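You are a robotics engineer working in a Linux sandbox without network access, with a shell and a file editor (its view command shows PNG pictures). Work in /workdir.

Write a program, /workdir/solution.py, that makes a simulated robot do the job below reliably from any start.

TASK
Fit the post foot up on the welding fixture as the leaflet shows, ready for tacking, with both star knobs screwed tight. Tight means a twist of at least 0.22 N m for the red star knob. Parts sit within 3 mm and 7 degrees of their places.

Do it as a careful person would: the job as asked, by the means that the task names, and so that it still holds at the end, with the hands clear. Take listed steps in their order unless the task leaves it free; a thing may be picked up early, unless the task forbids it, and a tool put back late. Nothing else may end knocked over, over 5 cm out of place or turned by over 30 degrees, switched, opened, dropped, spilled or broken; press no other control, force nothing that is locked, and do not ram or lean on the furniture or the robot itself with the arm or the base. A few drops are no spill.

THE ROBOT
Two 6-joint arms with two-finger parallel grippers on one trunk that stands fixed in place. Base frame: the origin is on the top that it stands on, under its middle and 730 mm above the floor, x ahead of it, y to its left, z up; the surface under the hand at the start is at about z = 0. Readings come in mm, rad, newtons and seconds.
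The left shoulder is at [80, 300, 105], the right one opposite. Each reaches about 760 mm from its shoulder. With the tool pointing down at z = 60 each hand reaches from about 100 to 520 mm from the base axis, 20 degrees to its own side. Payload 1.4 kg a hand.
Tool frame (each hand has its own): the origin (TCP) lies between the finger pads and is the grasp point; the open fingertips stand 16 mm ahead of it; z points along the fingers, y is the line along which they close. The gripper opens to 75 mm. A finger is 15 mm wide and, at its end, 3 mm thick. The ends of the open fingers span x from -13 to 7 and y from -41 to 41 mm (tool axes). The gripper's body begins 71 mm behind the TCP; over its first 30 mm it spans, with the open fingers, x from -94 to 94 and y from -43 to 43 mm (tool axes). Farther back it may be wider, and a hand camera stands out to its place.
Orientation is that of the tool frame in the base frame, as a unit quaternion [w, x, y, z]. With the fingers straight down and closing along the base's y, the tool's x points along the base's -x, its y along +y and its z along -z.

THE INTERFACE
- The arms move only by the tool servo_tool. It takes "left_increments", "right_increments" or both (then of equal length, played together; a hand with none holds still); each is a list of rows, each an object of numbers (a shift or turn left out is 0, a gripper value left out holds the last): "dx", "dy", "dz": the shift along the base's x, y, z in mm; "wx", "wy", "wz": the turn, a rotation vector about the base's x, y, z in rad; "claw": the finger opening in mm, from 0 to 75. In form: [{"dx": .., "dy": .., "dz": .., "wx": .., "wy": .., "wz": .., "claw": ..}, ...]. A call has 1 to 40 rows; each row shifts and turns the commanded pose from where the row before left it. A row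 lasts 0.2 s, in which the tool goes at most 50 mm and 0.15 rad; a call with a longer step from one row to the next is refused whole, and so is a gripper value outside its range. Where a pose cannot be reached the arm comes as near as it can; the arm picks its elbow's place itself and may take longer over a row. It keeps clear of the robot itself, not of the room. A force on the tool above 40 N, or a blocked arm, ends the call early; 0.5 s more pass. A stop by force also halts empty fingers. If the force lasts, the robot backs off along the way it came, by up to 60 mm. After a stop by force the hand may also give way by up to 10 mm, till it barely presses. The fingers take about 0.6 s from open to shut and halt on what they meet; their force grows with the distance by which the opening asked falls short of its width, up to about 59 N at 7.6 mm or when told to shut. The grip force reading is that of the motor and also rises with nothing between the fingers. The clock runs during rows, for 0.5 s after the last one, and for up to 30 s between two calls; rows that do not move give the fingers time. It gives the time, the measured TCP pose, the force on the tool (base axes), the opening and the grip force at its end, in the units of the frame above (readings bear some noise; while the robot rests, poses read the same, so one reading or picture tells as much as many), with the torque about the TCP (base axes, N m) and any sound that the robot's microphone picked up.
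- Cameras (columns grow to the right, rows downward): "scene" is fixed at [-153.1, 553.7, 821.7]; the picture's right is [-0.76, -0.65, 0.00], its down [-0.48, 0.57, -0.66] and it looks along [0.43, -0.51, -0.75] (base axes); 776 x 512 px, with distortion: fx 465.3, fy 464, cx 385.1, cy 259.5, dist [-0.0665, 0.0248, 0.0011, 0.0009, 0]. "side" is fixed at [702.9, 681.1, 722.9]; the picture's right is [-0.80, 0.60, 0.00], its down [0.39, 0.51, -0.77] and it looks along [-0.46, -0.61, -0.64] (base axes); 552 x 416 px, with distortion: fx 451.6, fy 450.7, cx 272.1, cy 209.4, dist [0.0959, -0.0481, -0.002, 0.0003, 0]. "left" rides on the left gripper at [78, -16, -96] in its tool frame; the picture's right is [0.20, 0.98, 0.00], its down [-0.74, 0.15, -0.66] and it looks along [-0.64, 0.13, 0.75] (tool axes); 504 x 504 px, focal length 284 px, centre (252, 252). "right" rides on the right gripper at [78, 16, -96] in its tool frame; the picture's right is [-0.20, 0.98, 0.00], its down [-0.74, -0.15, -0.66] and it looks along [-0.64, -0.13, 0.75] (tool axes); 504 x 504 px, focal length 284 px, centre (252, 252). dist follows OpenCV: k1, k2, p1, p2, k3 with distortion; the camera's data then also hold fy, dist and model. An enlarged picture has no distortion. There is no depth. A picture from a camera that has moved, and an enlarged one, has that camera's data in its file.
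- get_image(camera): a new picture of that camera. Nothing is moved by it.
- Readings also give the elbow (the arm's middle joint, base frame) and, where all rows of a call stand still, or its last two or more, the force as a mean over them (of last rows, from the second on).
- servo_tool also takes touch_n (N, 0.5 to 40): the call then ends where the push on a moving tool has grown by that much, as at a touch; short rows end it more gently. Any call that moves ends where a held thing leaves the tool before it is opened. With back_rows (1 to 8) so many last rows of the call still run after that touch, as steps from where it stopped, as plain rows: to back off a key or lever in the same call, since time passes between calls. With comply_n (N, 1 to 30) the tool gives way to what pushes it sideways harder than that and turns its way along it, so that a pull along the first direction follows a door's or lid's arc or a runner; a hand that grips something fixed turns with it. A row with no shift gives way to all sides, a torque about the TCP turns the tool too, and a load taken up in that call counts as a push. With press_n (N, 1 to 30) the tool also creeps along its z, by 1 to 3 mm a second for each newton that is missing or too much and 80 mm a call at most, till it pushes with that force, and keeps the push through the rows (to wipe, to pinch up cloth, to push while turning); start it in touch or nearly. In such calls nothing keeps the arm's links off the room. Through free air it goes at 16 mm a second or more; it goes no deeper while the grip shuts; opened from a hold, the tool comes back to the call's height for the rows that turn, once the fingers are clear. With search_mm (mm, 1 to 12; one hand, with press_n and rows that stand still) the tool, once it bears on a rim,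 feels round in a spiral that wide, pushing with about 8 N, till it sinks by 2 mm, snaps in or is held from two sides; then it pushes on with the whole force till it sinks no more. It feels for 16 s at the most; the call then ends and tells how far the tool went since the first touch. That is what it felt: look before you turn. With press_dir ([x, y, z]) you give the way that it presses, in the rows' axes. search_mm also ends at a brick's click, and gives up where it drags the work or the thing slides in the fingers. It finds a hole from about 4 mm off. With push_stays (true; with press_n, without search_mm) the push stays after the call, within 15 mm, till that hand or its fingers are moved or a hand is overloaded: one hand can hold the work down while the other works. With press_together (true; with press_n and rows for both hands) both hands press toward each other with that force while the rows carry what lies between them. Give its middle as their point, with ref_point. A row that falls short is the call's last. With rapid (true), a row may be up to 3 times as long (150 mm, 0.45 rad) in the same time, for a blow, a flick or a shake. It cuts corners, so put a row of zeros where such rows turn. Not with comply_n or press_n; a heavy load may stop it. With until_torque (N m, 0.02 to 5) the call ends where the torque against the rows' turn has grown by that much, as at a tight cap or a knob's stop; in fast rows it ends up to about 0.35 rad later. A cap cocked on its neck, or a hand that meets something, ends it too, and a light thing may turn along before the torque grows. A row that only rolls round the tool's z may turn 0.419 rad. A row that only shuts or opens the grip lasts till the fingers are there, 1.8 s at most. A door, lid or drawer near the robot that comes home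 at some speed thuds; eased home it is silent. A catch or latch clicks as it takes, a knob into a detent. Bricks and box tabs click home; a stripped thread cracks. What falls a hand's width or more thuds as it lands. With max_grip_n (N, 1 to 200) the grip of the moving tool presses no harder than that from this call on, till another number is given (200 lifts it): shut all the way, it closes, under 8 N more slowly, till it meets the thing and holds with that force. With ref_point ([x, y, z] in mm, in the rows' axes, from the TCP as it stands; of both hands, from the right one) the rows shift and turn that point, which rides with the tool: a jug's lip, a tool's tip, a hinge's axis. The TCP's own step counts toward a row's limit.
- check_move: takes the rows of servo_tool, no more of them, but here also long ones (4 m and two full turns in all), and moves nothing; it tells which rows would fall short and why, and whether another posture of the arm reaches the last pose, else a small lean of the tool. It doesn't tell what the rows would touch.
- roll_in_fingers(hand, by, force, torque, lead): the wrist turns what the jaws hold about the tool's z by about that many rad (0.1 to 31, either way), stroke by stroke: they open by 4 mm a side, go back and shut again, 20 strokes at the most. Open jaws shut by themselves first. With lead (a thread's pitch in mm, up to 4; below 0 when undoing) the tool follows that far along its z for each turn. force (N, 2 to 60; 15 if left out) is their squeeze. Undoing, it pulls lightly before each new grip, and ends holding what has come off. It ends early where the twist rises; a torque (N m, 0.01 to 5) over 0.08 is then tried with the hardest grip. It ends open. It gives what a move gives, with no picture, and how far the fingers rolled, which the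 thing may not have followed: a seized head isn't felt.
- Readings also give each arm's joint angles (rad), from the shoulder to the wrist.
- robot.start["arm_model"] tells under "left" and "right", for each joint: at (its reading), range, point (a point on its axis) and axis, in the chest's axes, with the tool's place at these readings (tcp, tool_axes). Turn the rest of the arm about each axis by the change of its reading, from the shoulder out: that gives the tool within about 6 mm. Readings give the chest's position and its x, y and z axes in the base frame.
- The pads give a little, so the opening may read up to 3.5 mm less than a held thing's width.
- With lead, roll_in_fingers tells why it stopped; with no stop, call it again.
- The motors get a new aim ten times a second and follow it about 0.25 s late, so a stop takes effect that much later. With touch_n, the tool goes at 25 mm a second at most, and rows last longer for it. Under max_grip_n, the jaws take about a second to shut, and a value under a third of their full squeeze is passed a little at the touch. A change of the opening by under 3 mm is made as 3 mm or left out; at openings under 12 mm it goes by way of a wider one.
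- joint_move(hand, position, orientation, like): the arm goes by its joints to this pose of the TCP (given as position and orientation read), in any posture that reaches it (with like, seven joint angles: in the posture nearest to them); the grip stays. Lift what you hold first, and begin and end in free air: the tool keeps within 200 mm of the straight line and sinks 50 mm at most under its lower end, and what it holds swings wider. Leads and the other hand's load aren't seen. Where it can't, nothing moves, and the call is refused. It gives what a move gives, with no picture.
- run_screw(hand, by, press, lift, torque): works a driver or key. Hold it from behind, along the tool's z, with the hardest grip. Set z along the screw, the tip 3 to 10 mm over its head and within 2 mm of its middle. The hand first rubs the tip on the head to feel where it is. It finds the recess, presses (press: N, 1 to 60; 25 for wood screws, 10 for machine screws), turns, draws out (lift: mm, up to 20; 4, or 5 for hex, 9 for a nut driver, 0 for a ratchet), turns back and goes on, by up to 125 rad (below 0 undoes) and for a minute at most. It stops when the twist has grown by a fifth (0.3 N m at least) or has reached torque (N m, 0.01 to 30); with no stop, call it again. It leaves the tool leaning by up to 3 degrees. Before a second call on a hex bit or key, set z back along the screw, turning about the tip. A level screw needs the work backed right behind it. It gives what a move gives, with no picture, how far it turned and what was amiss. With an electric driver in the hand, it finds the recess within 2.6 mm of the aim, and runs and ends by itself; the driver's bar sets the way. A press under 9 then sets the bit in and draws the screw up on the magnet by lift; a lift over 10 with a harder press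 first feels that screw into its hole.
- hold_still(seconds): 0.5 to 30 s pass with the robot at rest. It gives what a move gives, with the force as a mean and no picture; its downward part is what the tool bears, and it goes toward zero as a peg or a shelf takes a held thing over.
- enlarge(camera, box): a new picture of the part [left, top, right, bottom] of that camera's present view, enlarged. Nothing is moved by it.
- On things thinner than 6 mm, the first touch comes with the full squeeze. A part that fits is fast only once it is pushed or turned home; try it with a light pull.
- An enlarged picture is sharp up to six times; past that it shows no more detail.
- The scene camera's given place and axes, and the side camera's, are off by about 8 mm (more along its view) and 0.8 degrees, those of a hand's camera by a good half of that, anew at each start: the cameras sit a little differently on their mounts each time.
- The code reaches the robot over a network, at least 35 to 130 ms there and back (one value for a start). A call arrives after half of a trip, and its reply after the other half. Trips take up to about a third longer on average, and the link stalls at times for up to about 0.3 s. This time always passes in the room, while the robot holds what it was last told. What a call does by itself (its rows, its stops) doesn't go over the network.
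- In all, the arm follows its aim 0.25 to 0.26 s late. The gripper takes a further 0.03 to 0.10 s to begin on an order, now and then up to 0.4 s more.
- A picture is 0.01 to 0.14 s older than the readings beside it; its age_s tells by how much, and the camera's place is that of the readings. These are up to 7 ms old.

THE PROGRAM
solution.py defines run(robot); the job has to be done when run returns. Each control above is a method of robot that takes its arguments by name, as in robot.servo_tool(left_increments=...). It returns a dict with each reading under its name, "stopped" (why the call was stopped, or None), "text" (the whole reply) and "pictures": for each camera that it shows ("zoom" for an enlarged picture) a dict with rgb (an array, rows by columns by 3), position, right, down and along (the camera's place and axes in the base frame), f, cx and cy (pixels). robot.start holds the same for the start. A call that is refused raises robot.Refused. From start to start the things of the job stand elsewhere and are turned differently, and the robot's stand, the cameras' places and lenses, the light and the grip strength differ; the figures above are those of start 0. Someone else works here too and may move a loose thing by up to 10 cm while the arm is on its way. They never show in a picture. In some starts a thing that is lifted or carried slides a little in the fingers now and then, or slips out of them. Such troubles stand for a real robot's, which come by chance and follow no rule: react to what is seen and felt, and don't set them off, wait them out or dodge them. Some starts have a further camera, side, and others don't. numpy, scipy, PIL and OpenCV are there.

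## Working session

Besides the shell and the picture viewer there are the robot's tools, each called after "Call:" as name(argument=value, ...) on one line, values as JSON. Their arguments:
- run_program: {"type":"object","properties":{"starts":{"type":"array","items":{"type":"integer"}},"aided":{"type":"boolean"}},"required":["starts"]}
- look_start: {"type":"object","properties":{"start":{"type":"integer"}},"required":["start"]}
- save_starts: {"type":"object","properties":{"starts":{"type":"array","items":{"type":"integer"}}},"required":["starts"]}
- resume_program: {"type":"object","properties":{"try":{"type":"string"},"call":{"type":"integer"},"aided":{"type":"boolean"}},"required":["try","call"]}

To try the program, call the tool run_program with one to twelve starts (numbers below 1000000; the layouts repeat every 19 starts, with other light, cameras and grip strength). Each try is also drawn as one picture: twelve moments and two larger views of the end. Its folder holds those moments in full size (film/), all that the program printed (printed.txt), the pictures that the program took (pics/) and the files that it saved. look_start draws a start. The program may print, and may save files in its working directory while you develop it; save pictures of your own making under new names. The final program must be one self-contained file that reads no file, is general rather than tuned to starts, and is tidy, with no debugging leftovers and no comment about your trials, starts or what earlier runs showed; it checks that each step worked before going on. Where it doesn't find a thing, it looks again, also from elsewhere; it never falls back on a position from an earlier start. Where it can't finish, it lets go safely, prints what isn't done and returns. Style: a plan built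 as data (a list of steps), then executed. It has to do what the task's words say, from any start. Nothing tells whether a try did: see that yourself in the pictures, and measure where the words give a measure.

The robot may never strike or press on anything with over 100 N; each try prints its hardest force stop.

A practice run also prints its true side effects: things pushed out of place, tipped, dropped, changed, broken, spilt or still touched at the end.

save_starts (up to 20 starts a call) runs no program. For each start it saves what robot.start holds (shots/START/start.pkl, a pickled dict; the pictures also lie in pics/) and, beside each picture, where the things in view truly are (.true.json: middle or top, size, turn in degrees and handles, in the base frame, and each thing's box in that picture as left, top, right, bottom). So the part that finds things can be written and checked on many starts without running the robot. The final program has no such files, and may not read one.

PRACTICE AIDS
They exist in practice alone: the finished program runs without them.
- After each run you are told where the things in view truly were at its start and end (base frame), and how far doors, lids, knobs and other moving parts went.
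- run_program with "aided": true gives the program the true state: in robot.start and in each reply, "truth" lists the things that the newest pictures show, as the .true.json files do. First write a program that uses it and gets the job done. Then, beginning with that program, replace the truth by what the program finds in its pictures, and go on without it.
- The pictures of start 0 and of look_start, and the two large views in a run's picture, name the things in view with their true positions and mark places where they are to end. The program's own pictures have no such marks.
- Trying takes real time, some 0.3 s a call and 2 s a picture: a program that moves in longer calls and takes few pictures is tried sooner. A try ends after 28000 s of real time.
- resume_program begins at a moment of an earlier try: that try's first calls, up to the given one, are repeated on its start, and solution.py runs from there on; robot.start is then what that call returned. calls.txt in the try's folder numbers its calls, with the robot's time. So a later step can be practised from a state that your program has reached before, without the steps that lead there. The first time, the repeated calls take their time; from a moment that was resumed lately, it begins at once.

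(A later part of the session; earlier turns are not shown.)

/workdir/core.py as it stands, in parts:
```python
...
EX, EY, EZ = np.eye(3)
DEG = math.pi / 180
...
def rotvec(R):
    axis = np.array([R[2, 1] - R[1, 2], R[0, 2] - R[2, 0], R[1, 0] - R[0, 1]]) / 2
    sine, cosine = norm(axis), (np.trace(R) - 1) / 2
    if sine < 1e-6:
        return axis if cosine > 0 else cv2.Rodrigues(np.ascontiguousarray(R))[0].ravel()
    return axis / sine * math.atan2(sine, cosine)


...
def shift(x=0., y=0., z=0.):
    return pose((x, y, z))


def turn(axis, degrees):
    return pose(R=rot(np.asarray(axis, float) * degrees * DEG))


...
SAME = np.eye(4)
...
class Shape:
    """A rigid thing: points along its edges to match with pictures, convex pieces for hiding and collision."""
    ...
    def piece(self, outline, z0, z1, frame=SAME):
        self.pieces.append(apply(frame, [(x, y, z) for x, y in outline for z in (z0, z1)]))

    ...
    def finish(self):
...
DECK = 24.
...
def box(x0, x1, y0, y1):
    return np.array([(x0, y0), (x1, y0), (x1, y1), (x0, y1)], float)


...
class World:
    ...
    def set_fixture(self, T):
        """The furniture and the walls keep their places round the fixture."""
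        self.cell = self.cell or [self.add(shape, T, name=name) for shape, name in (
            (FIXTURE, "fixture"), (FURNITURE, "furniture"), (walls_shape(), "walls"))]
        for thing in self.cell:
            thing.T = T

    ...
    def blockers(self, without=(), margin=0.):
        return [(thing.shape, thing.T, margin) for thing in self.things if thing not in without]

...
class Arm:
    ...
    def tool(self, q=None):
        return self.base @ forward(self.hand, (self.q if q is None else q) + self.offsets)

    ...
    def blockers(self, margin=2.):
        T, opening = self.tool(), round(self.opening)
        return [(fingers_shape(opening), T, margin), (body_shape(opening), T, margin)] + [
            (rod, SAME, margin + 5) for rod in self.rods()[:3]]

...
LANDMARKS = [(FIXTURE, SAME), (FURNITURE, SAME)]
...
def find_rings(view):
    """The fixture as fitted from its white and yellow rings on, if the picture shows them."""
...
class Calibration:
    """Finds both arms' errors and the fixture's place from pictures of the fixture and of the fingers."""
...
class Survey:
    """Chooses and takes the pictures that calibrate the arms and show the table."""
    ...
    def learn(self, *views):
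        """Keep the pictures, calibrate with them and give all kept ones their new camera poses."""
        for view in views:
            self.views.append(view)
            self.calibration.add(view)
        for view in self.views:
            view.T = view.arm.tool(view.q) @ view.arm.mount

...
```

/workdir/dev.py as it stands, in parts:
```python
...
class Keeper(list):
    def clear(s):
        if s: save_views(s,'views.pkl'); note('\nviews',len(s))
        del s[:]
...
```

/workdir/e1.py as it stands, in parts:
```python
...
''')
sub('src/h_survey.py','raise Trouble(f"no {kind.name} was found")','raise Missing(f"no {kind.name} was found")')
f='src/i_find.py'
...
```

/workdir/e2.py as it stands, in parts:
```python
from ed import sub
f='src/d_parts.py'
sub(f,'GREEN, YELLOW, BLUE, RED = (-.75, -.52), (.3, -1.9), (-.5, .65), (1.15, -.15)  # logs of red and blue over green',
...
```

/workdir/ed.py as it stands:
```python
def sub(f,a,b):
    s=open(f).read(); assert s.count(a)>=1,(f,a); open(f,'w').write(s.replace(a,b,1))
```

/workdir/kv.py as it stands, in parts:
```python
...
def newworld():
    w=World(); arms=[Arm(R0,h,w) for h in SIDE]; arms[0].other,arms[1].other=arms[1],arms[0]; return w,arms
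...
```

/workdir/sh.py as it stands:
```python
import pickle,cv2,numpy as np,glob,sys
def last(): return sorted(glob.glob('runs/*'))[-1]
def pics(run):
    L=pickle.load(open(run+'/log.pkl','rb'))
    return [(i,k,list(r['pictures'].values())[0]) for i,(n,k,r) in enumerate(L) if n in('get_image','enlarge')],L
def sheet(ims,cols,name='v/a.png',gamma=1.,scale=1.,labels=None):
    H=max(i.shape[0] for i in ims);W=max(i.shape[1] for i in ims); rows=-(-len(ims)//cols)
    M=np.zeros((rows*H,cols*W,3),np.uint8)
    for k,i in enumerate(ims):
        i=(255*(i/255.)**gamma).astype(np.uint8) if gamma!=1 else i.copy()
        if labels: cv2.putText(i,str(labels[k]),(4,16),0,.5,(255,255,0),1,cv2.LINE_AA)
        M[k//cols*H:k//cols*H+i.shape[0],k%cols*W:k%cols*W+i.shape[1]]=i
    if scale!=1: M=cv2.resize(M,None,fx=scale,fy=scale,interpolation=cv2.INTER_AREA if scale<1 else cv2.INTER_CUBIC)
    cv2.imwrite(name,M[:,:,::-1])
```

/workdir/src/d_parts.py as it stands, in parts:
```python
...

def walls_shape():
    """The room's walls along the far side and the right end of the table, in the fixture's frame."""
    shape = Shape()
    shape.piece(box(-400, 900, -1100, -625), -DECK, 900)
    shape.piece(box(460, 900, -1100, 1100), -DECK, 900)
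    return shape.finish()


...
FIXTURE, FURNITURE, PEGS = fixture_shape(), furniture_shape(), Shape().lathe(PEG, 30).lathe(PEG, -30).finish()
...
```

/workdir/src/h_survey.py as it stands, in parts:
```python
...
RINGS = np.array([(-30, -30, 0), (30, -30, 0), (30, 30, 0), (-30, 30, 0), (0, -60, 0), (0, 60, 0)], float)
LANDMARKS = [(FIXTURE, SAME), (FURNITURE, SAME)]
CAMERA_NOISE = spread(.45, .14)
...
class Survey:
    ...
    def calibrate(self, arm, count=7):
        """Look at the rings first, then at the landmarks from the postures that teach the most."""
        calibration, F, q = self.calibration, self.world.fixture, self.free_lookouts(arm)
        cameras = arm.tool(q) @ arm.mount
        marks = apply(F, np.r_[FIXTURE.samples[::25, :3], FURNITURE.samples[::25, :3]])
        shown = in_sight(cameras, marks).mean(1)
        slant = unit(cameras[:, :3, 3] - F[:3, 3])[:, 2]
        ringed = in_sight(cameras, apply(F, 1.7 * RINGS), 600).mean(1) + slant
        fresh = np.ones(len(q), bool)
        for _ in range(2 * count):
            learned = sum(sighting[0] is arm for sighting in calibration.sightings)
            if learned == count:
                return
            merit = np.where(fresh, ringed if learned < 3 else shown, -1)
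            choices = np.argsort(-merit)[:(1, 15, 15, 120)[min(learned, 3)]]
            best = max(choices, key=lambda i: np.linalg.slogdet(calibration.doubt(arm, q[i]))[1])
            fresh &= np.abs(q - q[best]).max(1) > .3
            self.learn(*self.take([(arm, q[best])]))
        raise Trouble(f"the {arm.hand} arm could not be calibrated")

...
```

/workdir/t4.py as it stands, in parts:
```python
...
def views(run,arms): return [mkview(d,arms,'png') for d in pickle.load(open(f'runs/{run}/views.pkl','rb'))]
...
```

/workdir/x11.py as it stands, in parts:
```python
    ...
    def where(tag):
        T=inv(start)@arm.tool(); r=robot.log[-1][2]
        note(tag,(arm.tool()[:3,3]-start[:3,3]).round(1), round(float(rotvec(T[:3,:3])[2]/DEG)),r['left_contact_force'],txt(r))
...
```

```bash
cd /workdir && cat t4.py kv.py dev.py devlog.py mk.sh build.py opt.py; ls runs/040_start54 | head -30; cat runs/040_start54/notes.txt | head
```

```text
from r2 import *
def views(run,arms): return [mkview(d,arms,'png') for d in pickle.load(open(f'runs/{run}/views.pkl','rb'))]
if __name__=='__main__':
  ims=[]
  for run,p in (('037_start10',(554,338,13)),('037_start4',(551,397,14))):
    w,arms,L=state(run,0); V=views(run,arms); p=np.array(p,float)
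    lf=[t for t in w.things if t.name=='leaflet'][0]; print(apply(inv(lf.T),p).round(), fmt(gap(SAME,inv(w.fixture)@lf.T)))
    for v in best_views(V,p,3):
        it=[(t.shape,t.T) for t in w.things if t.name=='leaflet' or norm(t.middle-p)<5]
        im=draw(v,it,2); c=v.pixels(p)*2; ims.append(cv2.getRectSubPix(im,(440,440),tuple(float(x) for x in c)))
  sheet(ims,3)
from dbg import *
KINDS={k.name:k for k in (BAR,POST,PIN,SOLE,STRAP,KNOB,GUSSET,CHEEK,WEB,CROWN,PIPE)}
class R0: start=pickle.load(open('shots/0/start.pkl','rb'))
def mkview(d,arms,key='jpg'):
    T=d['T']; v=View(dict(rgb=cv2.imdecode(d[key],1) if key in d else cv2.imread(d['file']),f=d['f'],cx=d['c'][0]+.5,cy=d['c'][1]+.5,position=T[:3,3],right=T[:3,0],down=T[:3,1],along=T[:3,2]))
    a=arms[d['hand']=='right']
    if 'errors' in d: a.set_errors(d['errors'][0]); a.other.set_errors(d['errors'][1])
    a.q,a.other.q,a.opening,a.other.opening=d['q'],d['oq'],d['op'],d['oop']
    v.arm=a; v.q=d['q']; v.hands=v.blockers=a.blockers()+a.other.blockers(6); v.d=d; return v
def newworld():
    w=World(); arms=[Arm(R0,h,w) for h in SIDE]; arms[0].other,arms[1].other=arms[1],arms[0]; return w,arms
def kept(run,ids=None):
    K=pickle.load(open(f'runs/{run}/kept.pkl','rb')); w,arms=newworld()
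    return [mkview(dict(K[i],file=f'runs/{run}/raw{i:03d}.png'),arms) for i in (range(len(K)) if ids is None else ids)]

import time,os,traceback
SKIP=()
KINDS={k.name:k for k in (BAR,POST,PIN,SOLE,STRAP,KNOB,GUSSET,CHEEK,WEB,CROWN,PIPE)}
def restore014(world,arms,s):
    run=f'/workdir/runs/014_start{s}'; D=pickle.load(open(run+'/survey.pkl','rb'))
    for a,e in zip(arms,D['errors']): a.set_errors(e)
    world.set_fixture(D['F'])
    for n,T in pickle.load(open(run+'/found.pkl','rb')):
        t=world.add(LEAFLET,T,name=n) if n=='leaflet' else world.add(KINDS[n].shape,T,KINDS[n])
        if t.kind in (CHEEK,WEB,GUSSET): t.depth=12.
    world.unseen=60
def snapshot(world,arms):
    return dict(F=world.fixture,unseen=world.unseen,arms=[(a.errors,a.command,None) for a in arms],
      things=[(t.name,t.T,t.depth,t.step and PLAN.index(t.step)) for t in world.things if t.kind or t.name=='leaflet'])
def restore(world,arms,S):
    world.set_fixture(S['F']); world.unseen=S['unseen']
    for a,(e,c,r) in zip(arms,S['arms']): a.set_errors(e); a.command=c
    for n,T,d,s in S['things']:
        t=world.add(LEAFLET,T,name=n) if n=='leaflet' else world.add(KINDS[n].shape,T,KINDS[n])
        t.depth=d; t.step=None if s is None else PLAN[s]
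def save_views(V,name):
    pickle.dump([dict(png=cv2.imencode('.png',v.rgb)[1],f=v.f,c=v.centre,T=v.T,hand=v.arm.hand,q=v.q,oq=v.other_q,op=v.opening,oop=v.other_opening) for v in V],open(name,'wb'))
class Keeper(list):
    def clear(s):
        if s: save_views(s,'views.pkl'); note('\nviews',len(s))
        del s[:]
import sys
DROPS=(); PDROP=.6; ARMED=[False]; RNG=[None]
_call=Arm.call
def _inject(self,control,**k):
    key=self.hand+'_increments'
    if ARMED[0] and self.load and key in k and sys._getframe(3).f_code.co_name=='go' and len(k[key])>6:
        ARMED[0]=False; n=int(RNG[0].integers(3,min(len(k[key])-1,22))); rows=[dict(r) for r in k[key][:n+2]]; rows[n-1]['claw']=float(min(self.width+10,75))
        reply=_call(self,control,**{key:rows}); note('INJECT',n,len(k[key]),self.load.middle.round())
        return dict(reply,stopped='INJ')
    return _call(self,control,**k)
Arm.call=_inject
def run(robot):
    RNG[0]=np.random.default_rng(int(abs(sum(robot.start['left_position'])+3*sum(robot.start['right_position']))*100))
    robot=Logger(robot); world=World(); arms=[Arm(robot,h,world) for h in SIDE]; arms[0].other,arms[1].other=arms[1],arms[0]
    survey=Survey(arms,world); fitter=Fitter(arms,world,survey); CK={}; base=0; first=0
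    try:
        if RESUME and RESUME[0].startswith('014'): restore014(world,arms,int(RESUME[0].split('start')[1])); base=RESUME[1]
        elif RESUME:
            base,S=pickle.load(open(f'/workdir/runs/{RESUME[0]}/ckpt.pkl','rb'))[RESUME[1]]; first=RESUME[1]; restore(world,arms,S)
        else:
            survey.views=Keeper()
            try: survey.explore()
            finally: survey.views.clear()
            note('\nsurvey',len(survey.views),round(time.process_time()))
        for i,step in list(enumerate(PLAN))[first:UPTO]:
            if i in SKIP: continue
            CK[i]=(base+len(robot.log)-1,snapshot(world,arms)); pickle.dump(CK,open('ckpt.pkl','wb'))
            note(f'\n@{i} call {CK[i][0]} t {robot.clock:.0f} cpu {time.process_time():.0f}')
            ARMED[0]=i in DROPS and RNG[0].random()<PDROP
            try: fitter.carry_out(step); robot.save()
            except Exception as t:
                note('\nFAILED',i,t if isinstance(t,Trouble) else traceback.format_exc()[-700:]); print('FAILED',i,t); robot.save()
                try: fitter.free_hands()
                except Trouble as t: print('free',t); break
                if not DROPS or i in (4,5,6,13,14,15,16,17): break
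        CK[UPTO]=(base+len(robot.log)-1,snapshot(world,arms)); pickle.dump(CK,open('ckpt.pkl','wb'))
        note(f'\n@{UPTO} call {CK[UPTO][0]} t {robot.clock:.0f}')
        for arm in arms: arm.withdraw()
    except Trouble as t: print('TROUBLE',t)
    except Exception: print(traceback.format_exc()[-900:])
    finally: robot.save()

import pickle
NOTES=open('notes.txt','w'); KEPT=[]
def note(*a): print(*a,end='; ',file=NOTES,flush=True)
def fmt(d): return '['+' '.join(f'{x:.1f}' for x in np.r_[d[:3],np.degrees(d[3:])])+']'
def keep(views,items,**more):
    for v in views:
        im=(255*(v.rgb/255.)**.7).astype(np.uint8)
        for shape,T in items:
            o=Outline(v,[(shape,SAME)],T,5000)
            if len(o.points):
                uv,n,l=o.project(T); off,w=v.peaks(uv,n,2); hit=(w*np.exp(-.5*(off/1.2)**2)).max(1)
                for p,h in zip(uv,hit): cv2.circle(im,tuple(int(x) for x in np.round(p*16)),12,(0,255,0) if h>.4 else (255,0,255),-1,cv2.LINE_AA,4)
        cv2.imwrite(f'fit{len(KEPT):03d}.jpg',im[:,:,::-1]); note(f'#{len(KEPT)}')
        KEPT.append(dict(more,steps=[t.step and PLAN.index(t.step) for t in v.arm.world.things],F=v.arm.world.fixture,raw=cv2.imwrite(f'raw{len(KEPT):03d}.png',v.rgb),f=v.f,c=v.centre,T=v.T,hand=v.arm.hand,q=v.q,oq=v.other_q,op=v.opening,oop=v.other_opening,
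             things=[(t.name,t.T,t.holder and t.holder.hand) for t in v.arm.world.things],item=[(next((t.name for t in v.arm.world.things if t.shape is s),None),T) for s,T in items],errors=(v.arm.errors,v.arm.other.errors)))
class Logger:
    def __init__(s,robot):
        s.clock=0; s._r=robot; s.start=robot.start; s.Refused=robot.Refused; s.log=[('start',{},{k:v for k,v in robot.start.items() if k!='pictures'})]
    def __getattr__(s,n):
        f=getattr(s._r,n)
        def g(**k):
            r=f(**k); s.log.append((n,k,{a:b for a,b in r.items() if a!='pictures'}))
            s.clock=r.get('clock',s.clock)
            if r.get('stopped'): note('STOP',r['stopped'])
            return r
        return g
    def save(s):
        pickle.dump(s.log,open('log.pkl','wb')); pickle.dump(KEPT,open('kept.pkl','wb'))
np.set_printoptions(linewidth=200,suppress=True)
#!/bin/bash
# mk.sh UPTO [try stepindex]
if [ -n "$2" ]; then echo "RESUME=('$2',$3); UPTO=$1" > opt.py; else echo "RESUME=None; UPTO=$1" > opt.py; fi
python3 build.py z devlog.py dev.py opt.py && python3 -c "
import solution,pickle
if solution.RESUME and not solution.RESUME[0].startswith('014'): print('call',pickle.load(open('runs/$2/ckpt.pkl','rb'))[${3:-0}][0])"; rm -f notes.txt
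import glob,sys
def build(extra=(),out='solution.py',upto='z'):
    fs=[f for f in sorted(glob.glob('src/*.py')) if f[4]<=upto]
    open(out,'w').write(''.join(open(f).read() for f in fs+list(extra)))
if __name__=='__main__':
    build(sys.argv[2:],upto=sys.argv[1]); build(['stub.py'],out='core.py')
RESUME=None; UPTO=19
calls.txt
film
film.png
kept.pkl
log.pkl
notes.txt
pics
printed.txt
solution.py
views.pkl

views 23; 
```

```bash
cd /workdir && cat r2.py dbg.py; cat > u1.py <<'E'
from t4 import *
import pickle
run='040_start54'
w,arms=newworld()
V=views(run,arms)
for i,v in enumerate(V): print(i,v.arm.hand,np.degrees(v.q).round())
sheet([cv2.putText(cv2.resize(v.rgb,(300,300)),str(i)+v.arm.hand[0],(5,25),0,.8,(255,255,0),2) for i,v in enumerate(V)],6)
E
python3 u1.py
```

```text
from kv import *
def state(run,at=19,call=None):
    L=pickle.load(open(f'runs/{run}/log.pkl','rb')); C=pickle.load(open(f'runs/{run}/ckpt.pkl','rb')); n,S=C[at]
    w,arms=newworld(); w.set_fixture(S['F']); w.unseen=S['unseen']
    r=[r for _,k,r in L[:(call or n)+1] if 'left_position' in r][-1]
    for a,(e,c,rest) in zip(arms,S['arms']): a.set_errors(e); a.command=c; a.note(r)
    for nm,T,d,s in S['things']:
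        t=w.add(LEAFLET,T,name=nm) if nm=='leaflet' else w.add(KINDS[nm].shape,T,KINDS[nm]); t.depth=d; t.step=None if s is None else PLAN[s]
    return w,arms,L
def why(a,q,opening,extra=None):
    w=a.world; relief=w.relief(); P,needed=hand_points(a.hand,round(opening))
    if extra is not None: P,needed=np.r_[P,extra],np.r_[needed,np.ones(len(extra),int)]
    pl=apply(a.tool(q),P); kept=relief.room(pl); rods=a.rods(q)
    links=np.concatenate([np.linspace(r.a,r.b,5)[1:] for r in rods[1:4]])
    bad=kept<needed
    print('  bad',bad.sum(),pl[bad][:3].round(),'near',[round(r.distance(pl[::5]).min()) for r in rods[:2]+a.other.rods(a.other.aim)],'links',relief.clears_link(links).astype(int))
if __name__=='__main__':
  for s,h,nm in ((1,0,'rest bar'),(3,0,'sole plate'),(5,1,'locating pin')):
    w,arms,L=state(f'034_start{s}'); a=arms[h]
    t=min([t for t in w.things if t.name==nm],key=lambda t:norm(t.middle-a.tool()[:3,3])); t.holder=a; a.load=t; a.grasp=inv(t.T)@a.tool()
    print(s,a.tool()[:3,3].round(),a.tool()[:3,2].round(2),a.aim.round(2),a.opening,'other',a.other.aim.round(2))
    for up in (0,25,50,85,130,190):
        q=a.raised(a.aim,up); print(up,q.round(2),a.tool(q)[:3,3].round(),end=''); why(a,q,a.opening,apply(inv(a.grasp),t.shape.corners))
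from core import *
from sh import *
np.set_printoptions(linewidth=200,suppress=True)
def draw(view,items,scale=1.,gamma=.7,crop=None):
    im=(255*(view.rgb/255.)**gamma).astype(np.uint8)
    if scale!=1: im=cv2.resize(im,None,fx=scale,fy=scale,interpolation=cv2.INTER_CUBIC)
    allp=[]
    for it in items:
        g,T=it[:2]; g=[(g,np.eye(4))] if isinstance(g,Shape) else g
        o=Outline(view,g,T,5000)
        if not len(o.points): continue
        uv,n,l=o.project(T); off,w=view.peaks(uv,n,2); hit=(w*np.exp(-.5*(off/1.2)**2)).max(1); allp.append(uv)
        for p,h in zip((uv+.5)*scale-.5,hit): cv2.circle(im,tuple(int(x) for x in np.round(p*16)),9,(it[2] if len(it)>2 else (0,255,0)) if h>.4 else (255,0,255),-1,cv2.LINE_AA,4)
    if crop and allp:
        p=np.concatenate(allp); c=(p.min(0)+p.max(0))/2*scale
        im=cv2.getRectSubPix(im,(crop,crop),tuple(float(int(x))+.5 for x in c))
    return im
def fmt(d): return str(np.r_[d[:3],np.degrees(d[3:])].round(2))
def fitdims(make,dims,free,obs,rounds=(4,3,2,2),sd=1.5):
    """obs: list of (view,T,cov). Fits named dims and each pose."""
    dims=dict(dims); Ts=[o[1] for o in obs]; d0=dict(dims)
    for reach in rounds:
        sh=make(**dims); var=[make(**{**dims,k:dims[k]+1e-3}) for k in free]
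        n=len(free); N=n+6*len(obs); rows=[]
        for i,(v,T0,cov,*rest) in enumerate(obs):
            T=Ts[i]; eye=apply(inv(T),v.eye); E=sh.edges(eye)
            keep=v.sees(apply(T,E[:,:3]+.35*E[:,6:9]),[(sh,T,0.)]+v.blockers)
            o=Outline.__new__(Outline); o.view=v;o.points=E[keep,:3];o.steps=E[keep,3:6];o.stride=1
            uv,nr,l=o.project(T); J=np.zeros((len(uv),N)); J[:,n+6*i:n+6*i+6]=o.jacobian(T,nr)
            for k,s2 in enumerate(var):
                E2=s2.edges(eye)
                if len(E2)==len(E): J[:,k]=dot(v.pixels(apply(T,E2[keep,:3]))-uv,nr)/1e-3
            rows.append((J,l,*v.peaks(uv,nr,reach)))
        J,l,off,w=(np.concatenate(x) for x in zip(*rows))
        P=np.zeros((N,N));pull=np.zeros(N);P[:n,:n]=np.eye(n)/sd**2; pull[:n]=[d0[k]-dims[k] for k in free]
        for i,(v,T0,cov,*rest) in enumerate(obs):
            s=slice(n+6*i,n+6*i+6);P[s,s]=np.linalg.inv(cov);pull[s]=gap(Ts[i],rest[0] if rest else T0)
        d=np.zeros(N)
        for width in np.geomspace(reach/2,max(.7,reach/4),6):
            miss=off-(J@d)[:,None]; lk=w*np.exp(-.5*(miss/width)**2)
            wt=lk.sum(1)/(lk.sum(1)+.25)*l/30/.25; mean=(lk*miss).sum(1)/(lk.sum(1)+1e-9)
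            H=J.T@(J*wt[:,None])+P; d+=np.linalg.solve(H,J.T@(wt*mean)+P@(pull-d))
        for k,name in enumerate(free): dims[name]+=d[k]
        Ts=[nudge(T,d[n+6*i:n+6*i+6]) for i,T in enumerate(Ts)]
    s=np.sqrt(np.diag(np.linalg.inv(H)))
    print(' '.join(f'{k}={dims[k]:.2f}({s[i]:.2f})' for i,k in enumerate(free)))
    return dims,Ts
0 left [-42.  -8. 107.  82.   0.   0.]
1 left [ 15. -28. 112.  82.  25. -80.]
2 left [-75. -28. 112.  82. -20. -80.]
3 left [ 75. -13. 102.  77.  20.  80.]
4 left [-45.  21.  66.  79.  20.  80.]
5 left [-60.  21.  67.  78.   0.  90.]
6 left [ 90.  -2.  99.  83.  25. -80.]
7 left [-75.   4.  87.  75.   0.  90.]
8 left [-15. -17. 116.  81.  45. -90.]
9 right [ 30.  21.  66.  80. -44.  90.]
10 right [ 75.   4.  87.  75.   0. -90.]
11 right [75.  5. 86. 76.  0. 90.]
12 right [  1. -28. 111.  83. -19. -79.]
13 right [-14. -17. 115.  82. -45.  90.]
14 right [ 45. -17. 116.  82.  20.  80.]
15 right [ 75.  17.  81.  83.  25. -80.]
16 right [  0.  -1.  99.  83. -25.  80.]
17 right [-15. -27. 111.  82. -25.  80.]
18 right [ 15. -27. 112.  82.  -0.  45.]
19 right [ 15.  -2. 100.  82.   0.  45.]
20 right [  0.  -1.  99.  83. -20. -80.]
21 right [15. -1. 99. 83.  0. 90.]
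22 right [ 15. -28. 112.  82.   0.  90.]
```

View /workdir/v/a.png

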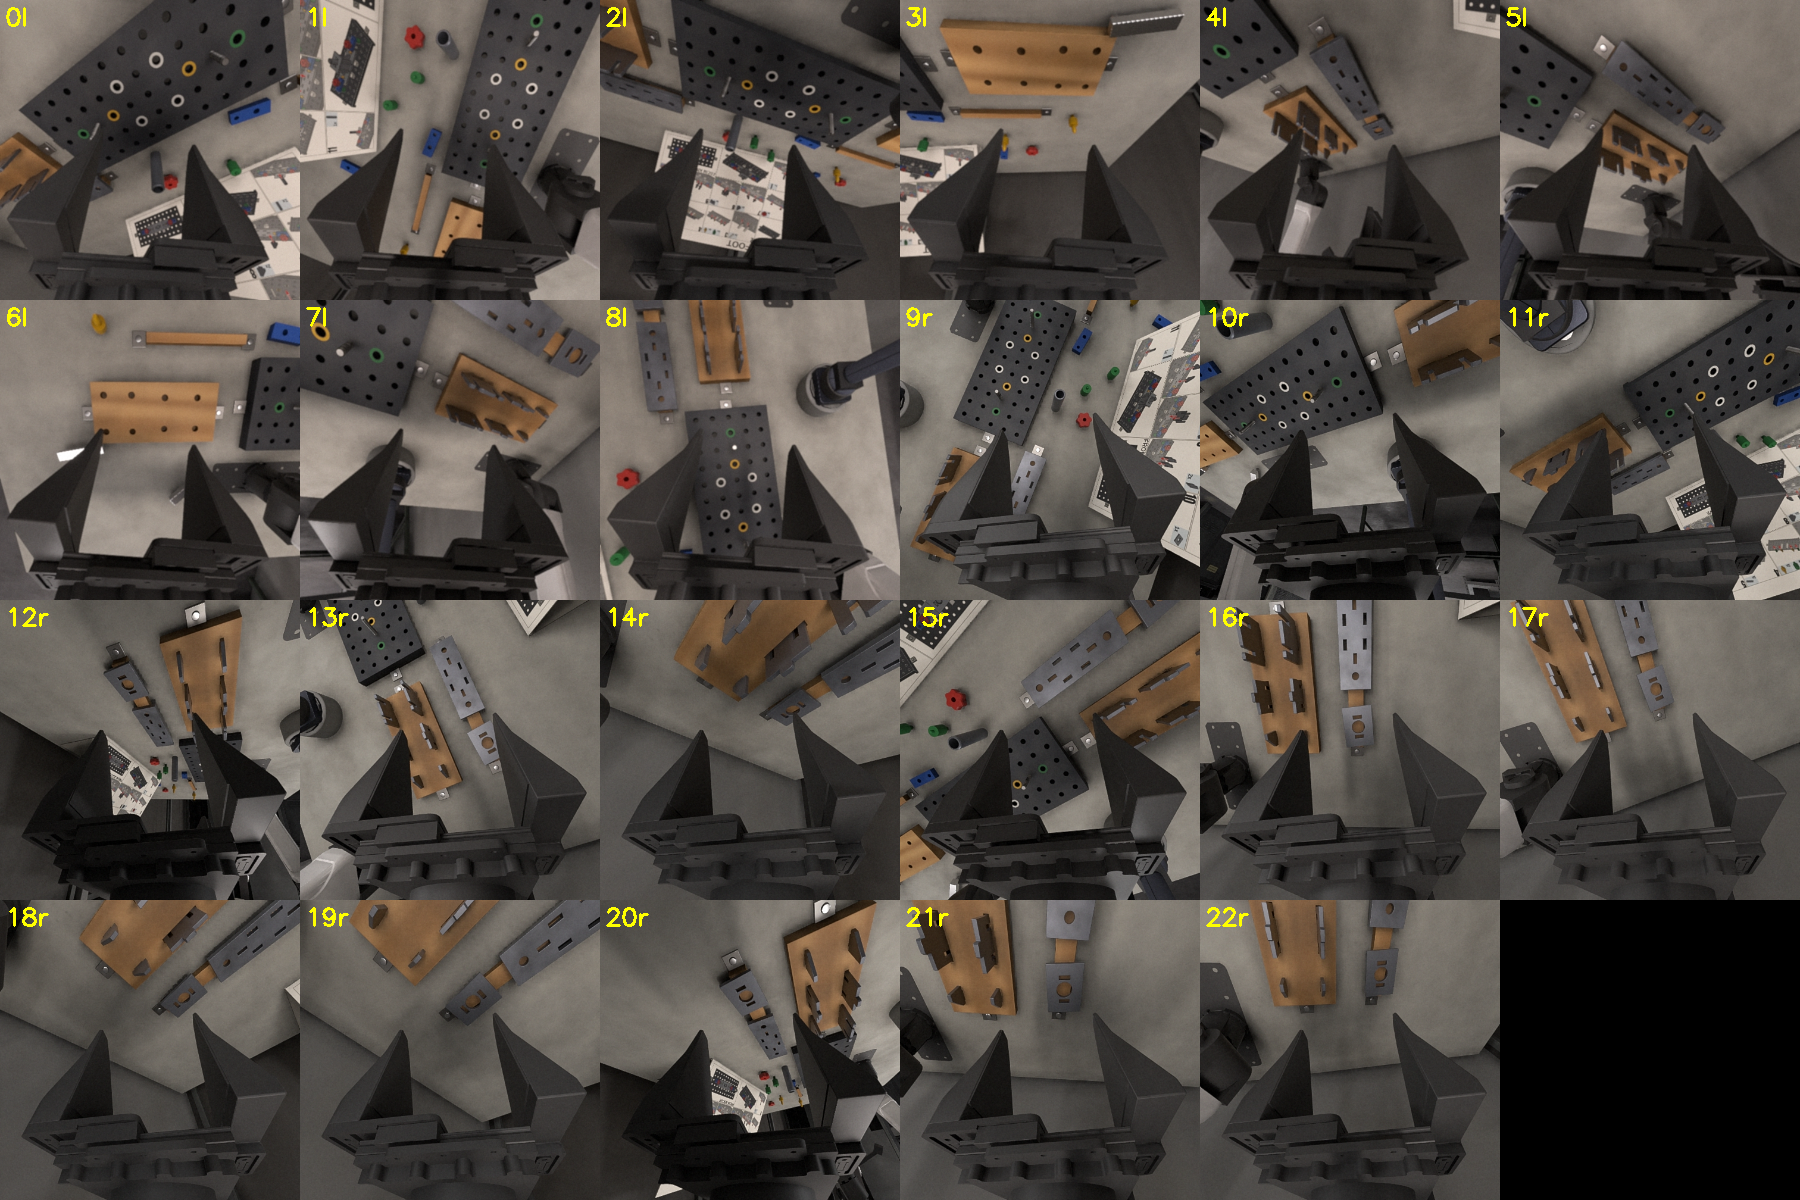

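```bash
cd /workdir && cat src/c_shape.py; cat > u2.py <<'E'
from t4 import *
import core,sys
def cover_shape():
    s=Shape()
    s.piece(box(88,142,-432,-173),-10,-2)
    for x in (-33,23):
        for y0,y1,z in ((-296,-234,44),(-369,-317,41),(-429,-399,26)):
            s.piece(box(x-3,x+3,y0,y1),-6,z)
    return s.finish()
def replay(run):
    w,arms=newworld(); V=views(run,arms); sv=Survey(arms,w); out=[]
    for v in V[:24]:
        v.T=v.arm.tool(v.q)@v.arm.mount
        a=v.arm; d=v.d; a.q,a.other.q=d['q'],d['oq']; v.hands=v.blockers=a.blockers()+a.other.blockers(3.)
        if sv.calibration is None:
            fit=find_rings(v)
            if fit.share>.6:
                w.set_fixture(shift(*fit.T[:2,3],DECK)@turn(EZ,rotvec(fit.T[:3,:3])[2]/DEG)); sv.calibration=Calibration(arms,w)
            else: continue
        n=len(sv.calibration.sightings); LAST.clear(); sv.learn(v)
        out.append(f"{v.arm.hand[0]}{LAST[-1].share:.2f}/{LAST[-1].length:.0f}{'+' if len(sv.calibration.sightings)>n else '-'}" if LAST else '?')
    print(run,' '.join(out))
LAST=[]
_r=core.refine; _l=core.locate
def loc(*a,**k): f=_l(*a,**k); LAST.append(f); return f
core.locate=loc
for run in sys.argv[1:]:
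    del core.LANDMARKS[2:]; replay(run)
    core.LANDMARKS.append((cover_shape(),SAME)); replay(run)
E
time python3 u2.py 040_start54 040_start40
```

```text
# ---------------------------------------------------------------- solid models

def rectangle(width, depth, x=0., y=0.):
    return np.array([[-1, -1], [1, -1], [1, 1], [-1, 1]]) * [width / 2, depth / 2] + [x, y]


def circle(radius, x=0., y=0., sides=24):
    a = (np.arange(sides) + .5) * 2 * math.pi / sides
    return np.c_[x + radius * np.cos(a), y + radius * np.sin(a)]


def mirrored(half):
    """An anticlockwise outline from its right half, listed from the bottom up."""
    half = np.array(half, float)
    return np.r_[half, half[::-1] * [-1, 1]]


class Shape:
    """A rigid thing: points along its edges to match with pictures, convex pieces for hiding and collision."""

    def __init__(self, spacing=1.5):
        self.spacing, self.lines, self.cones, self.pieces = spacing, [], [], []

    def line(self, a, b, face_a, face_b):
        count = max(1, int(norm(b - a) / self.spacing + .37))
        points = a + np.outer((np.arange(count) + .5) / count, b - a)
        self.lines.append(np.c_[points, np.tile(np.r_[(b - a) / count, face_a, face_b], (count, 1))])

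    def rim(self, outline, z, up, frame=SAME, hole=False):
        points, R = apply(frame, np.c_[outline, np.full(len(outline), z)]), frame[:3, :3]
        for a, b in zip(points, np.roll(points, -1, 0)):
            self.line(a, b, R[:, 2] * up, unit(cross(b - a, R[:, 2])) * (-1 if hole else 1))

    def piece(self, outline, z0, z1, frame=SAME):
        self.pieces.append(apply(frame, [(x, y, z) for x, y in outline for z in (z0, z1)]))

    def prism(self, outline, z0, z1, holes=(), pieces=None, frame=SAME):
        for z, up in ((z0, -1), (z1, 1)):
            self.rim(outline, z, up, frame)
            for hole in holes:
                self.rim(hole, z, up, frame, hole=True)
        sides = unit(np.roll(outline, -1, 0) - outline)
        outward = np.c_[sides[:, 1], -sides[:, 0], np.zeros(len(sides))] @ frame[:3, :3].T
        for i, (x, y) in enumerate(outline):
            if sides[i - 1, 0] * sides[i, 1] - sides[i - 1, 1] * sides[i, 0] > .45:
                self.line(*apply(frame, [(x, y, z0), (x, y, z1)]), outward[i - 1], outward[i])
        for part in [outline] if pieces is None else pieces:
            self.piece(part, z0, z1, frame)
        return self

    def lathe(self, profile, x=0., y=0.):
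        """A convex turned piece; its profile is (radius, z) from the bottom up."""
        profile = np.array(profile, float)
        steps = np.diff(np.r_[[[0, profile[0, 1]]], profile, [[0, profile[-1, 1]]]], axis=0)
        faces = unit(np.c_[steps[:, 1], -steps[:, 0]])
        for (r, z), below, above in zip(profile, faces, faces[1:]):
            count = max(8, int(2 * math.pi * r / self.spacing + .37))
            out = np.c_[circle(1, sides=count), np.zeros(count)]
            self.lines.append(np.c_[out * r + [x, y, z], cross(EZ, out) * 2 * math.pi * r / count,
                                    out * below[0] + EZ * below[1], out * above[0] + EZ * above[1]])
        self.cones += [(x, y, *a, *b) for a, b in zip(profile, profile[1:])]
        self.pieces.append(np.array([(u, v, z) for r, z in profile for u, v in circle(r, x, y, 12)]))
        return self

    def loft(self, sections):
        """A piece through a row of cross sections, each a loop of corners; the first is its free end."""
        sections = np.array(sections, float)
        for i, (a, b) in enumerate(zip(sections, sections[1:])):
            faces = unit(cross(np.roll(b, -1, 0) - a, b - np.roll(a, -1, 0)))
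            faces *= np.sign(dot(faces, a + np.roll(a, -1, 0) - 2 * a.mean(0)))[:, None]
            for k in range(len(a)):
                self.line(a[k], b[k], faces[k - 1], faces[k])
                if i == 0:
                    self.line(a[k - 1], a[k], faces[k - 1], EZ * np.sign(a[0, 2] - b[0, 2]))
            self.pieces.append(np.r_[a, b])
        return self

    def finish(self):
        self.samples = np.concatenate(self.lines) if self.lines else np.zeros((0, 12))
        hulls = [np.unique(ConvexHull(p).equations.round(4), axis=0) for p in self.pieces]
        self.planes = np.concatenate(hulls)
        self.starts = np.cumsum([0] + [len(h) for h in hulls[:-1]])
        self.corners = np.concatenate(self.pieces)
        self.low, self.high = self.corners.min(0), self.corners.max(0)
        self.middle = (self.low + self.high) / 2
        self.radius = np.linalg.norm(self.corners - self.middle, axis=1).max()
        return self

    def edges(self, eye):
        """Edge points facing the eye: place, step along the edge, outward direction, and whether on the outline."""
        P, step, a, b = np.split(self.samples, 4, axis=1)
        sight = unit(eye - P)
        fa, fb = dot(a, sight), dot(b, sight)
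        seen = np.maximum(fa, fb) > .03
        rows = [np.c_[P, step, unit(a + b), np.minimum(fa, fb) < .03][seen]]
        for x, y, r0, z0, r1, z1 in self.cones:
            toward, slope = eye[:2] - [x, y], (r1 - r0) / (z1 - z0)
            cosine = (r0 + slope * (eye[2] - z0)) / max(norm(toward), 1e-6)
            if abs(cosine) < 1:
                count = max(1, int((z1 - z0) / self.spacing + .37))
                for angle in math.atan2(toward[1], toward[0]) + math.acos(cosine) * np.array([1, -1]):
                    out = np.array([math.cos(angle), math.sin(angle), 0])
                    along = (out * (r1 - r0) + EZ * (z1 - z0)) / count
                    points = out * r0 + [x, y, z0] + np.outer(np.arange(count) + .5, along)
                    rows.append(np.c_[points, np.tile(np.r_[along, unit(out - EZ * slope), 1], (count, 1))])
        return np.concatenate(rows)

    def distance(self, points):
        """About how far the points are outside; below zero inside."""
        heights = points @ self.planes[:, :3].T + self.planes[:, 3]
        return np.maximum.reduceat(heights, self.starts, axis=-1).min(-1)

    def hides(self, points, eye, margin=0.):
        """Which points the eye cannot see for this shape, grown by the margin."""
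        ray = points - eye
        t = np.clip(ray @ (self.middle - eye) / dot(ray, ray), 0, 1)
        near = np.linalg.norm(eye + ray * t[:, None] - self.middle, axis=1) < self.radius + 2 * margin + 1
        hidden = np.zeros(len(points), bool)
        if near.any():
            start = (points[near] @ self.planes[:, :3].T + self.planes[:, 3] - margin).astype(np.float32)
            end = (self.planes[:, :3] @ eye + self.planes[:, 3] - margin).astype(np.float32)
            t = start / (start - end + 1e-9)
            enter = np.where(start > 0, np.where(end > 0, 2, t), 0)
            leave = np.where((end > 0) & (start <= 0), t, 1)
            hidden[near] = (np.maximum.reduceat(enter, self.starts, axis=1)
                            < np.minimum.reduceat(leave, self.starts, axis=1)).any(1)
        return hidden


class Rod:
    """A link of an arm, as a round-ended rod between two points."""

    def __init__(self, a, b, girth):
        self.a, self.b, self.girth = a, b, girth
        self.middle, self.radius = (a + b) / 2, np.linalg.norm(b - a, axis=-1) / 2 + girth

    def distance(self, points):
        a, along = self.a[..., None, :], (self.b - self.a)[..., None, :]
        t = np.clip(dot(points - a, along) / dot(along, along), 0, 1)
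        return np.linalg.norm(points - a - t[..., None] * along, axis=-1) - self.girth

    def hides(self, points, eye, margin=0.):
        ray, centres = points - eye, np.linspace(self.a, self.b, 8) - eye
        squared, along = dot(ray, ray)[:, None], ray @ centres.T
        t = np.clip(along / squared, 0, 1)
        return (t * t * squared - 2 * t * along + dot(centres, centres) < (self.girth + margin) ** 2).any(1)
040_start54 l0.90/2944+ l0.88/2223+ l0.79/2484+ l0.78/1976+ l0.59/1511- l0.57/1622- l0.80/2098+ l0.63/1974+ l0.71/2160+ r0.85/2115+ r0.88/2550+ r0.91/2348+ r0.61/1192+ r0.69/1938+ r0.59/849- r0.61/2031+ r0.57/882- r0.59/707- r0.59/840- r0.49/670- r0.59/1157- r0.55/681- r0.63/660+
040_start54 l0.90/2944+ l0.88/2227+ l0.79/2484+ l0.78/1980+ l0.81/1422+ l0.77/1501+ l0.80/2110+ l0.76/1801+ l0.84/2046+ r0.85/2115+ r0.88/2553+ r0.91/2346+ r0.76/1094+ r0.82/1806+ r0.81/377- r0.79/1852+ r0.88/699+ r0.87/583+ r0.84/472+ r0.87/491+ r0.79/983+ r0.74/472+ r0.88/519+
040_start40 r0.94/2921+ l0.92/2530+ l0.89/1895+ l0.90/1778+ l0.80/1532+ l0.87/2096+ l0.85/2064+ l0.89/2783+ r0.94/2179+ r0.94/2548+ r0.76/2326+ r0.75/2278+ r0.86/3802+ r0.78/2645+ l0.69/127- l0.82/243- l0.82/972+ l0.72/652+ l0.00/0- l0.00/0- l0.00/0- r0.00/0- r0.99/74- r0.88/1020+
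040_start40 r0.94/2921+ l0.92/2530+ l0.89/1894+ l0.90/1778+ l0.84/1513+ l0.87/2092+ l0.85/2064+ l0.89/2784+ r0.94/2173+ r0.94/2548+ r0.89/2070+ r0.85/2125+ r0.88/3693+ r0.90/2288+ l0.69/127- l0.81/239- l0.82/974+ l0.67/537+ l0.00/0- l0.00/0- l0.00/0- r0.00/0- r0.98/74- r0.87/1008+
real	0m11.774s
user	0m21.290s
sys	0m0.342s
```

```bash
cd /workdir && cp -r src src_040 && python3 - <<'E'
from ed import sub
sub('src/d_parts.py','''def walls_shape():''','''def stock_shape():
    """The room that the plates take up in their holders, in the fixture's frame; it hides edges and has none."""
    shape = Shape()
    shape.piece(box(88, 142, -432, -173), -10, -2)
    for x, (y0, y1, height) in itertools.product((-33, 23), ((-296, -234, 44), (-369, -317, 41), (-429, -399, 26))):
        shape.piece(box(x - 3, x + 3, y0, y1), -6, height)
    return shape.finish()


def walls_shape():''')
sub('src/h_survey.py','''LANDMARKS = [(FIXTURE, SAME), (FURNITURE, SAME)]''','''LANDMARKS = [(FIXTURE, SAME), (FURNITURE, SAME), (stock_shape(), SAME)]''')
sub('src/h_survey.py','''        for _ in range(2 * count):
            learned = sum(sighting[0] is arm for sighting in calibration.sightings)
            if learned == count:
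                return
            merit = np.where(fresh, ringed if learned < 3 else shown, -1)
''','''        for attempt in range(3 * count):
            learned = sum(sighting[0] is arm for sighting in calibration.sightings)
            if learned == count or attempt > 2 * count and learned > 3:
                return
            merit = np.where(fresh, ringed if learned < 3 or attempt > 1.5 * count else shown, -1)
''')
E
cat nb.py; ls runs | tail -12; for s in 40 41 42 50; do python3 nb.py 040_start$s | cut -c1-420 | tail -22; done
```

```text
import re,sys
# brief notes: per move only dips count and odd values
for run in sys.argv[1:]:
    print('==',run); out=''
    for l in open(f'runs/{run}/notes.txt').read().split('\n')[1:]:
        if l.startswith('@'): out+='\n'+' '.join(l.split()[:1]+l.split()[4:5]).strip(';')+': '; continue
        if l.startswith(('TROUBLE','FAILED')): out+='!!'+l.split(';')[0][8:].replace('the ','')+' '+' '.join(re.findall(r'found [^;]*',l))+' | '; continue
        w=l.split(';')[0].split()
        if not w or w[0] not in('pick','seat','park','hand_over','drag'): continue
        s=f'{w[0]} {w[-2][0]}{w[-1]}'
        for key in ('seen','load','other','sits'):
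            v=re.findall(key+r' ([\d.]+)',l)
            if v: s+=f' {key[:2]}'+'/'.join(x[1:] for x in v)
        if 'dip' in l: s+=f' d{l.count("dip ")}'
        if 'STOP' in l and 'sweep' not in l: s+=' STOP'
        if 'sweep' in l: s+=' tw '+' '.join(re.findall(r'\d+:[-\d.]+',l)[-1:])
        if 'INJECT' in l: s+=' INJ'+re.findall(r'INJECT \d+ \d+ (\[[^]]*\])',l)[0].replace('.','').replace('  ',' ')
        if w[0]=='drag': s+=' '+' '.join(re.findall(r'found [^;]*',l))
        out+=s+' | '
    print(out.strip())
039_start33
039_start34
040_start38
040_start40
040_start41
040_start42
040_start44
040_start45
040_start50
040_start51
040_start54
040_start56
== 040_start40
@0 432: pick l2.7 se.79 | seat l1.2 lo.59 si.76 d2 | 
@1 478: pick r1.3 se.68 | seat r0.2 lo.63 si.74 d1 | 
@4 520: pick l2.3 se.82 | seat l0.7 lo.57 si.77 d1 | 
@5 567: pick r3.4 se.86 | seat r0.6 lo.72 si.78 d1 | 
@6 622: pick r1.2 se.83 | seat r0.2 INJ[ 374 -290 111] | !!right arm was INJ found sole plate [ 409. -317.   21.] 0.98 | pick r1.4 se.85 | seat r0.2 lo.78 si.82 d1 | 
@11 735: pick r1.0 se.78 | seat r0.2 INJ[ 379 -448 102] | !!right arm was INJ  | !!no gusset plate was found  | pick r1.3 se.74 | seat r0.2 lo.6 si.69 d2 | 
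@12 1624: !!no gusset plate was found  | !!no gusset plate was found  | !!no gusset plate was found  | !!no gusset plate was found  | !!2 no gusset plate was found  | 
@13 4932: pick r1.1 se.79 | seat r0.2 INJ[ 324 -411 105] | !!right arm was INJ  | !!no cheek plate was found  | pick r1.3 se.75 | seat r0.3 lo.77 si.66 d4 | 
@14 5775: !!no cheek plate was found  | !!no cheek plate was found  | !!no cheek plate was found  | !!no cheek plate was found  | !!4 no cheek plate was found  | 
@19 9189:
== 040_start41
@0 492: pick l1.4 se.77 | seat l0.2 lo.45 si.74 d3 | 
@1 548: pick l1.4 se.89 | seat l0.2 lo.63 si.69 d1 | 
@4 580: pick l2.1 se.78 | seat l0.5 lo.68 si.72 d3 | 
@5 628: pick l2.0 se.72 | seat l0.5 lo.61 si.73 d2 | 
@6 674: pick l1.3 se.67 | seat l0.2 lo.78 si.76 d1 | 
@11 728: pick r6.8 se.82 | park r5.7 INJ[ 289 -199 112] | !!right arm was INJ found gusset plate [ 289. -226.   20.] -0.0 | pick r16.3 se.73 | hand_over r12.7 lo.82 ot.78/.87 | seat l0.3 lo.71 si.74 d2 | 
@12 1574: pick r1.8 se.83 | seat r0.7 INJ[ 244 -196 122] | !!right arm was INJ found gusset plate [553.  69.  17.] 0.0 | !!there is no way to move gusset plate found gusset plate [536.  63.  17.] 0.75 | !!there is no way to move gusset plate found gusset plate [548.  69.  10.] -0.32 | !!there is no way to move gusset plate  | !!no gusset plate was found found gusset plate [537.  68.  11.] -0.47 | !!there is no way to
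@13 4377: pick l1.0 se.69 | seat l0.2 INJ[272 -79 119] | !!left arm was INJ found cheek plate [247. -85.  20.] 0.0 | pick r13.7 se.79 | hand_over r10.8 lo.8 ot.72/.69 | seat l0.2 lo.71 si.67 d3 | 
@14 4569: pick l1.0 se.24 | !!cheek plate is not where it was found cheek plate [207. -77.  47.] -0.97 | pick r12.2 se.6 | hand_over r11.0 INJ[209 -71 117] | !!right arm was INJ found cheek plate [159. -76.   3.] -0.0 | pick r14.5 se.71 | hand_over r11.1 STOP | !!right arm was stopped in row 5 (right hand): held thing left tool found cheek plate [162. -79.   2.] -0.0 | pick r14.6 se.64 | hand_over r11.1 lo.83 ot.59/.
@15 5009: pick l1.7 se.76 | seat l0.4 lo.22 | !!web plate does not show in left hand  | seat l0.4 lo.36 si.79 d1 | 
@16 5075: pick l1.7 se.77 | seat l0.4 INJ[271 -46 131] | !!left arm was INJ found web plate [ 262. -173.   42.] 0.0 | pick r14.3 se.77 | hand_over r13.1 lo.77 ot.63/.62 | seat l1.0 lo.79 si.71 d1 | 
@17 5622: pick r3.7 se.84 | seat r1.9 lo.75 si.68 d1 | 
@18 5670: pick l2.0 se.7 | seat l0.6 INJ[335 102 126] | !!left arm was INJ found socket pipe [380.  55.  10.] 0.0 | pick r4.9 se.66 | seat r1.8 lo.86 si.93 d1 | 
@19 5795:
== 040_start42
@0 359: drag l0.8 found rest bar [593. 398.  13.] -1.0 | drag l1.0 found rest bar [597. 402.  13.] -1.0 | drag l1.0 found rest bar [599. 407.  13.] -1.0 | drag l1.0 found rest bar [600. 410.  13.] -1.0 | drag l1.0 found rest bar [601. 412.  13.] -1.0 | drag l1.1 found rest bar [604. 413.  12.] -0.98 | drag l1.1 found rest bar [607. 415.  12.] -0.98 | !!there is no way to move rest bar found rest bar [606. 415.  13.] 
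@1 994: pick l9.6 se.62 | seat l4.0 lo.6 si.64 d1 | 
@4 1046: pick l2.0 se.76 | seat l0.5 lo.57 si.72 d1 | 
@5 1094: pick l2.2 se.74 | seat l0.5 lo.61 si.7 d1 | 
@6 1137: pick r1.5 se.78 | seat r0.4 INJ[405 -48 120] | !!right arm was INJ found sole plate [ 419. -160.   18.] 1.0 | pick r1.5 se.69 | seat r0.4 lo.7 si.72 d1 | 
@11 1270: pick r1.6 se.78 | seat r0.6 lo.69 si.61 d1 | 
@12 1330: pick r1.3 se.89 | seat r0.3 lo.59 si.6 d3 | 
@13 1374: pick r1.6 se.76 | seat r0.6 lo.71 si.6 d1 | 
@14 1412: pick r1.6 se.75 | seat r0.6 lo.65 si.58 d1 | 
@15 1449: pick r2.0 se.78 | seat r0.9 lo.67 si.56 d1 | 
@16 1487: pick r2.0 se.81 | seat r0.7 INJ[ 334 -123 155] | !!right arm was INJ  | !!no web plate was found  | !!no web plate was found  | !!no web plate was found  | !!6 no web plate was found  | 
@19 3708:
== 040_start50
@0 460: pick l1.5 se.67 | seat l0.2 lo.59 si.71 d3 | 
@1 505: pick l1.7 se.72 | seat l0.2 lo.65 si.72 d2 | 
@4 548: pick l2.1 se.78 | seat l0.5 lo.59 si.68 d2 | 
@5 589: pick l2.2 se.76 | seat l0.5 lo.6 si.75 d4 | 
@6 643: pick r1.3 se.75 | seat r0.3 INJ[311 39 105] | !!right arm was INJ found sole plate [378.  33.  28.] 1.0 | pick l2.3 se.83 | seat l0.3 lo.76 si.81 d2 | 
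@11 759: pick r1.2 se.78 | seat r0.4 INJ[ 396 -196 122] | !!right arm was INJ  | !!no gusset plate was found  | pick r1.6 se.8 | seat r0.4 lo.57 si.65 d1 | 
@12 1564: !!no gusset plate was found found gusset plate [ 620. -215.    8.] -0.6 | !!there is no way to move gusset plate found gusset plate [281. 223.  27.] 0.36 | pick l17.2 se.53 | !!there is no way to move gusset plate found gusset plate [ 634. -212.   20.] 0.87 | !!there is no way to move gusset plate  | !!no gusset plate was found found gusset plate [ 630. -213.   16.] 0.26 | !!there is no way to move gusset p
@13 4901: pick r1.3 se.76 | seat r0.3 INJ[321 36 122] | !!right arm was INJ found cheek plate [348. -62.  26.] -0.0 | pick r13.7 se.82 | hand_over r10.6 lo.76 ot.64/.62 | seat l0.2 lo.72 si.69 d3 | 
@14 5136: pick r1.4 se.77 | seat r0.6 lo.69 si.66 d3 | 
@15 5186: pick r1.8 se.71 | seat r0.7 lo.77 si.61 d1 | 
@16 5226: pick r2.2 se.85 | seat r1.2 INJ[ 295 -290 114] | !!right arm was INJ found web plate [ 257. -303.   18.] -0.01 | pick r15.0 se.75 | !!right hand missed web plate found web plate [ 291. -301.   20.] 0.0 | pick r15.9 se.79 | hand_over r12.8 lo.84 ot.8/.79 | seat l0.4 lo.71 si.67 d1 | 
@17 5494: pick r2.2 se.79 | seat r0.9 INJ[ 435 -314  90] | !!right arm was INJ found crown plate [ 432. -347.   17.] 1.0 | pick r2.2 se.83 | seat r0.9 lo.76 si.74 d1 | 
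@18 5595: pick l2.3 se.74 | seat l0.6 lo.82 si.81 d1 | 
@19 5642:
```

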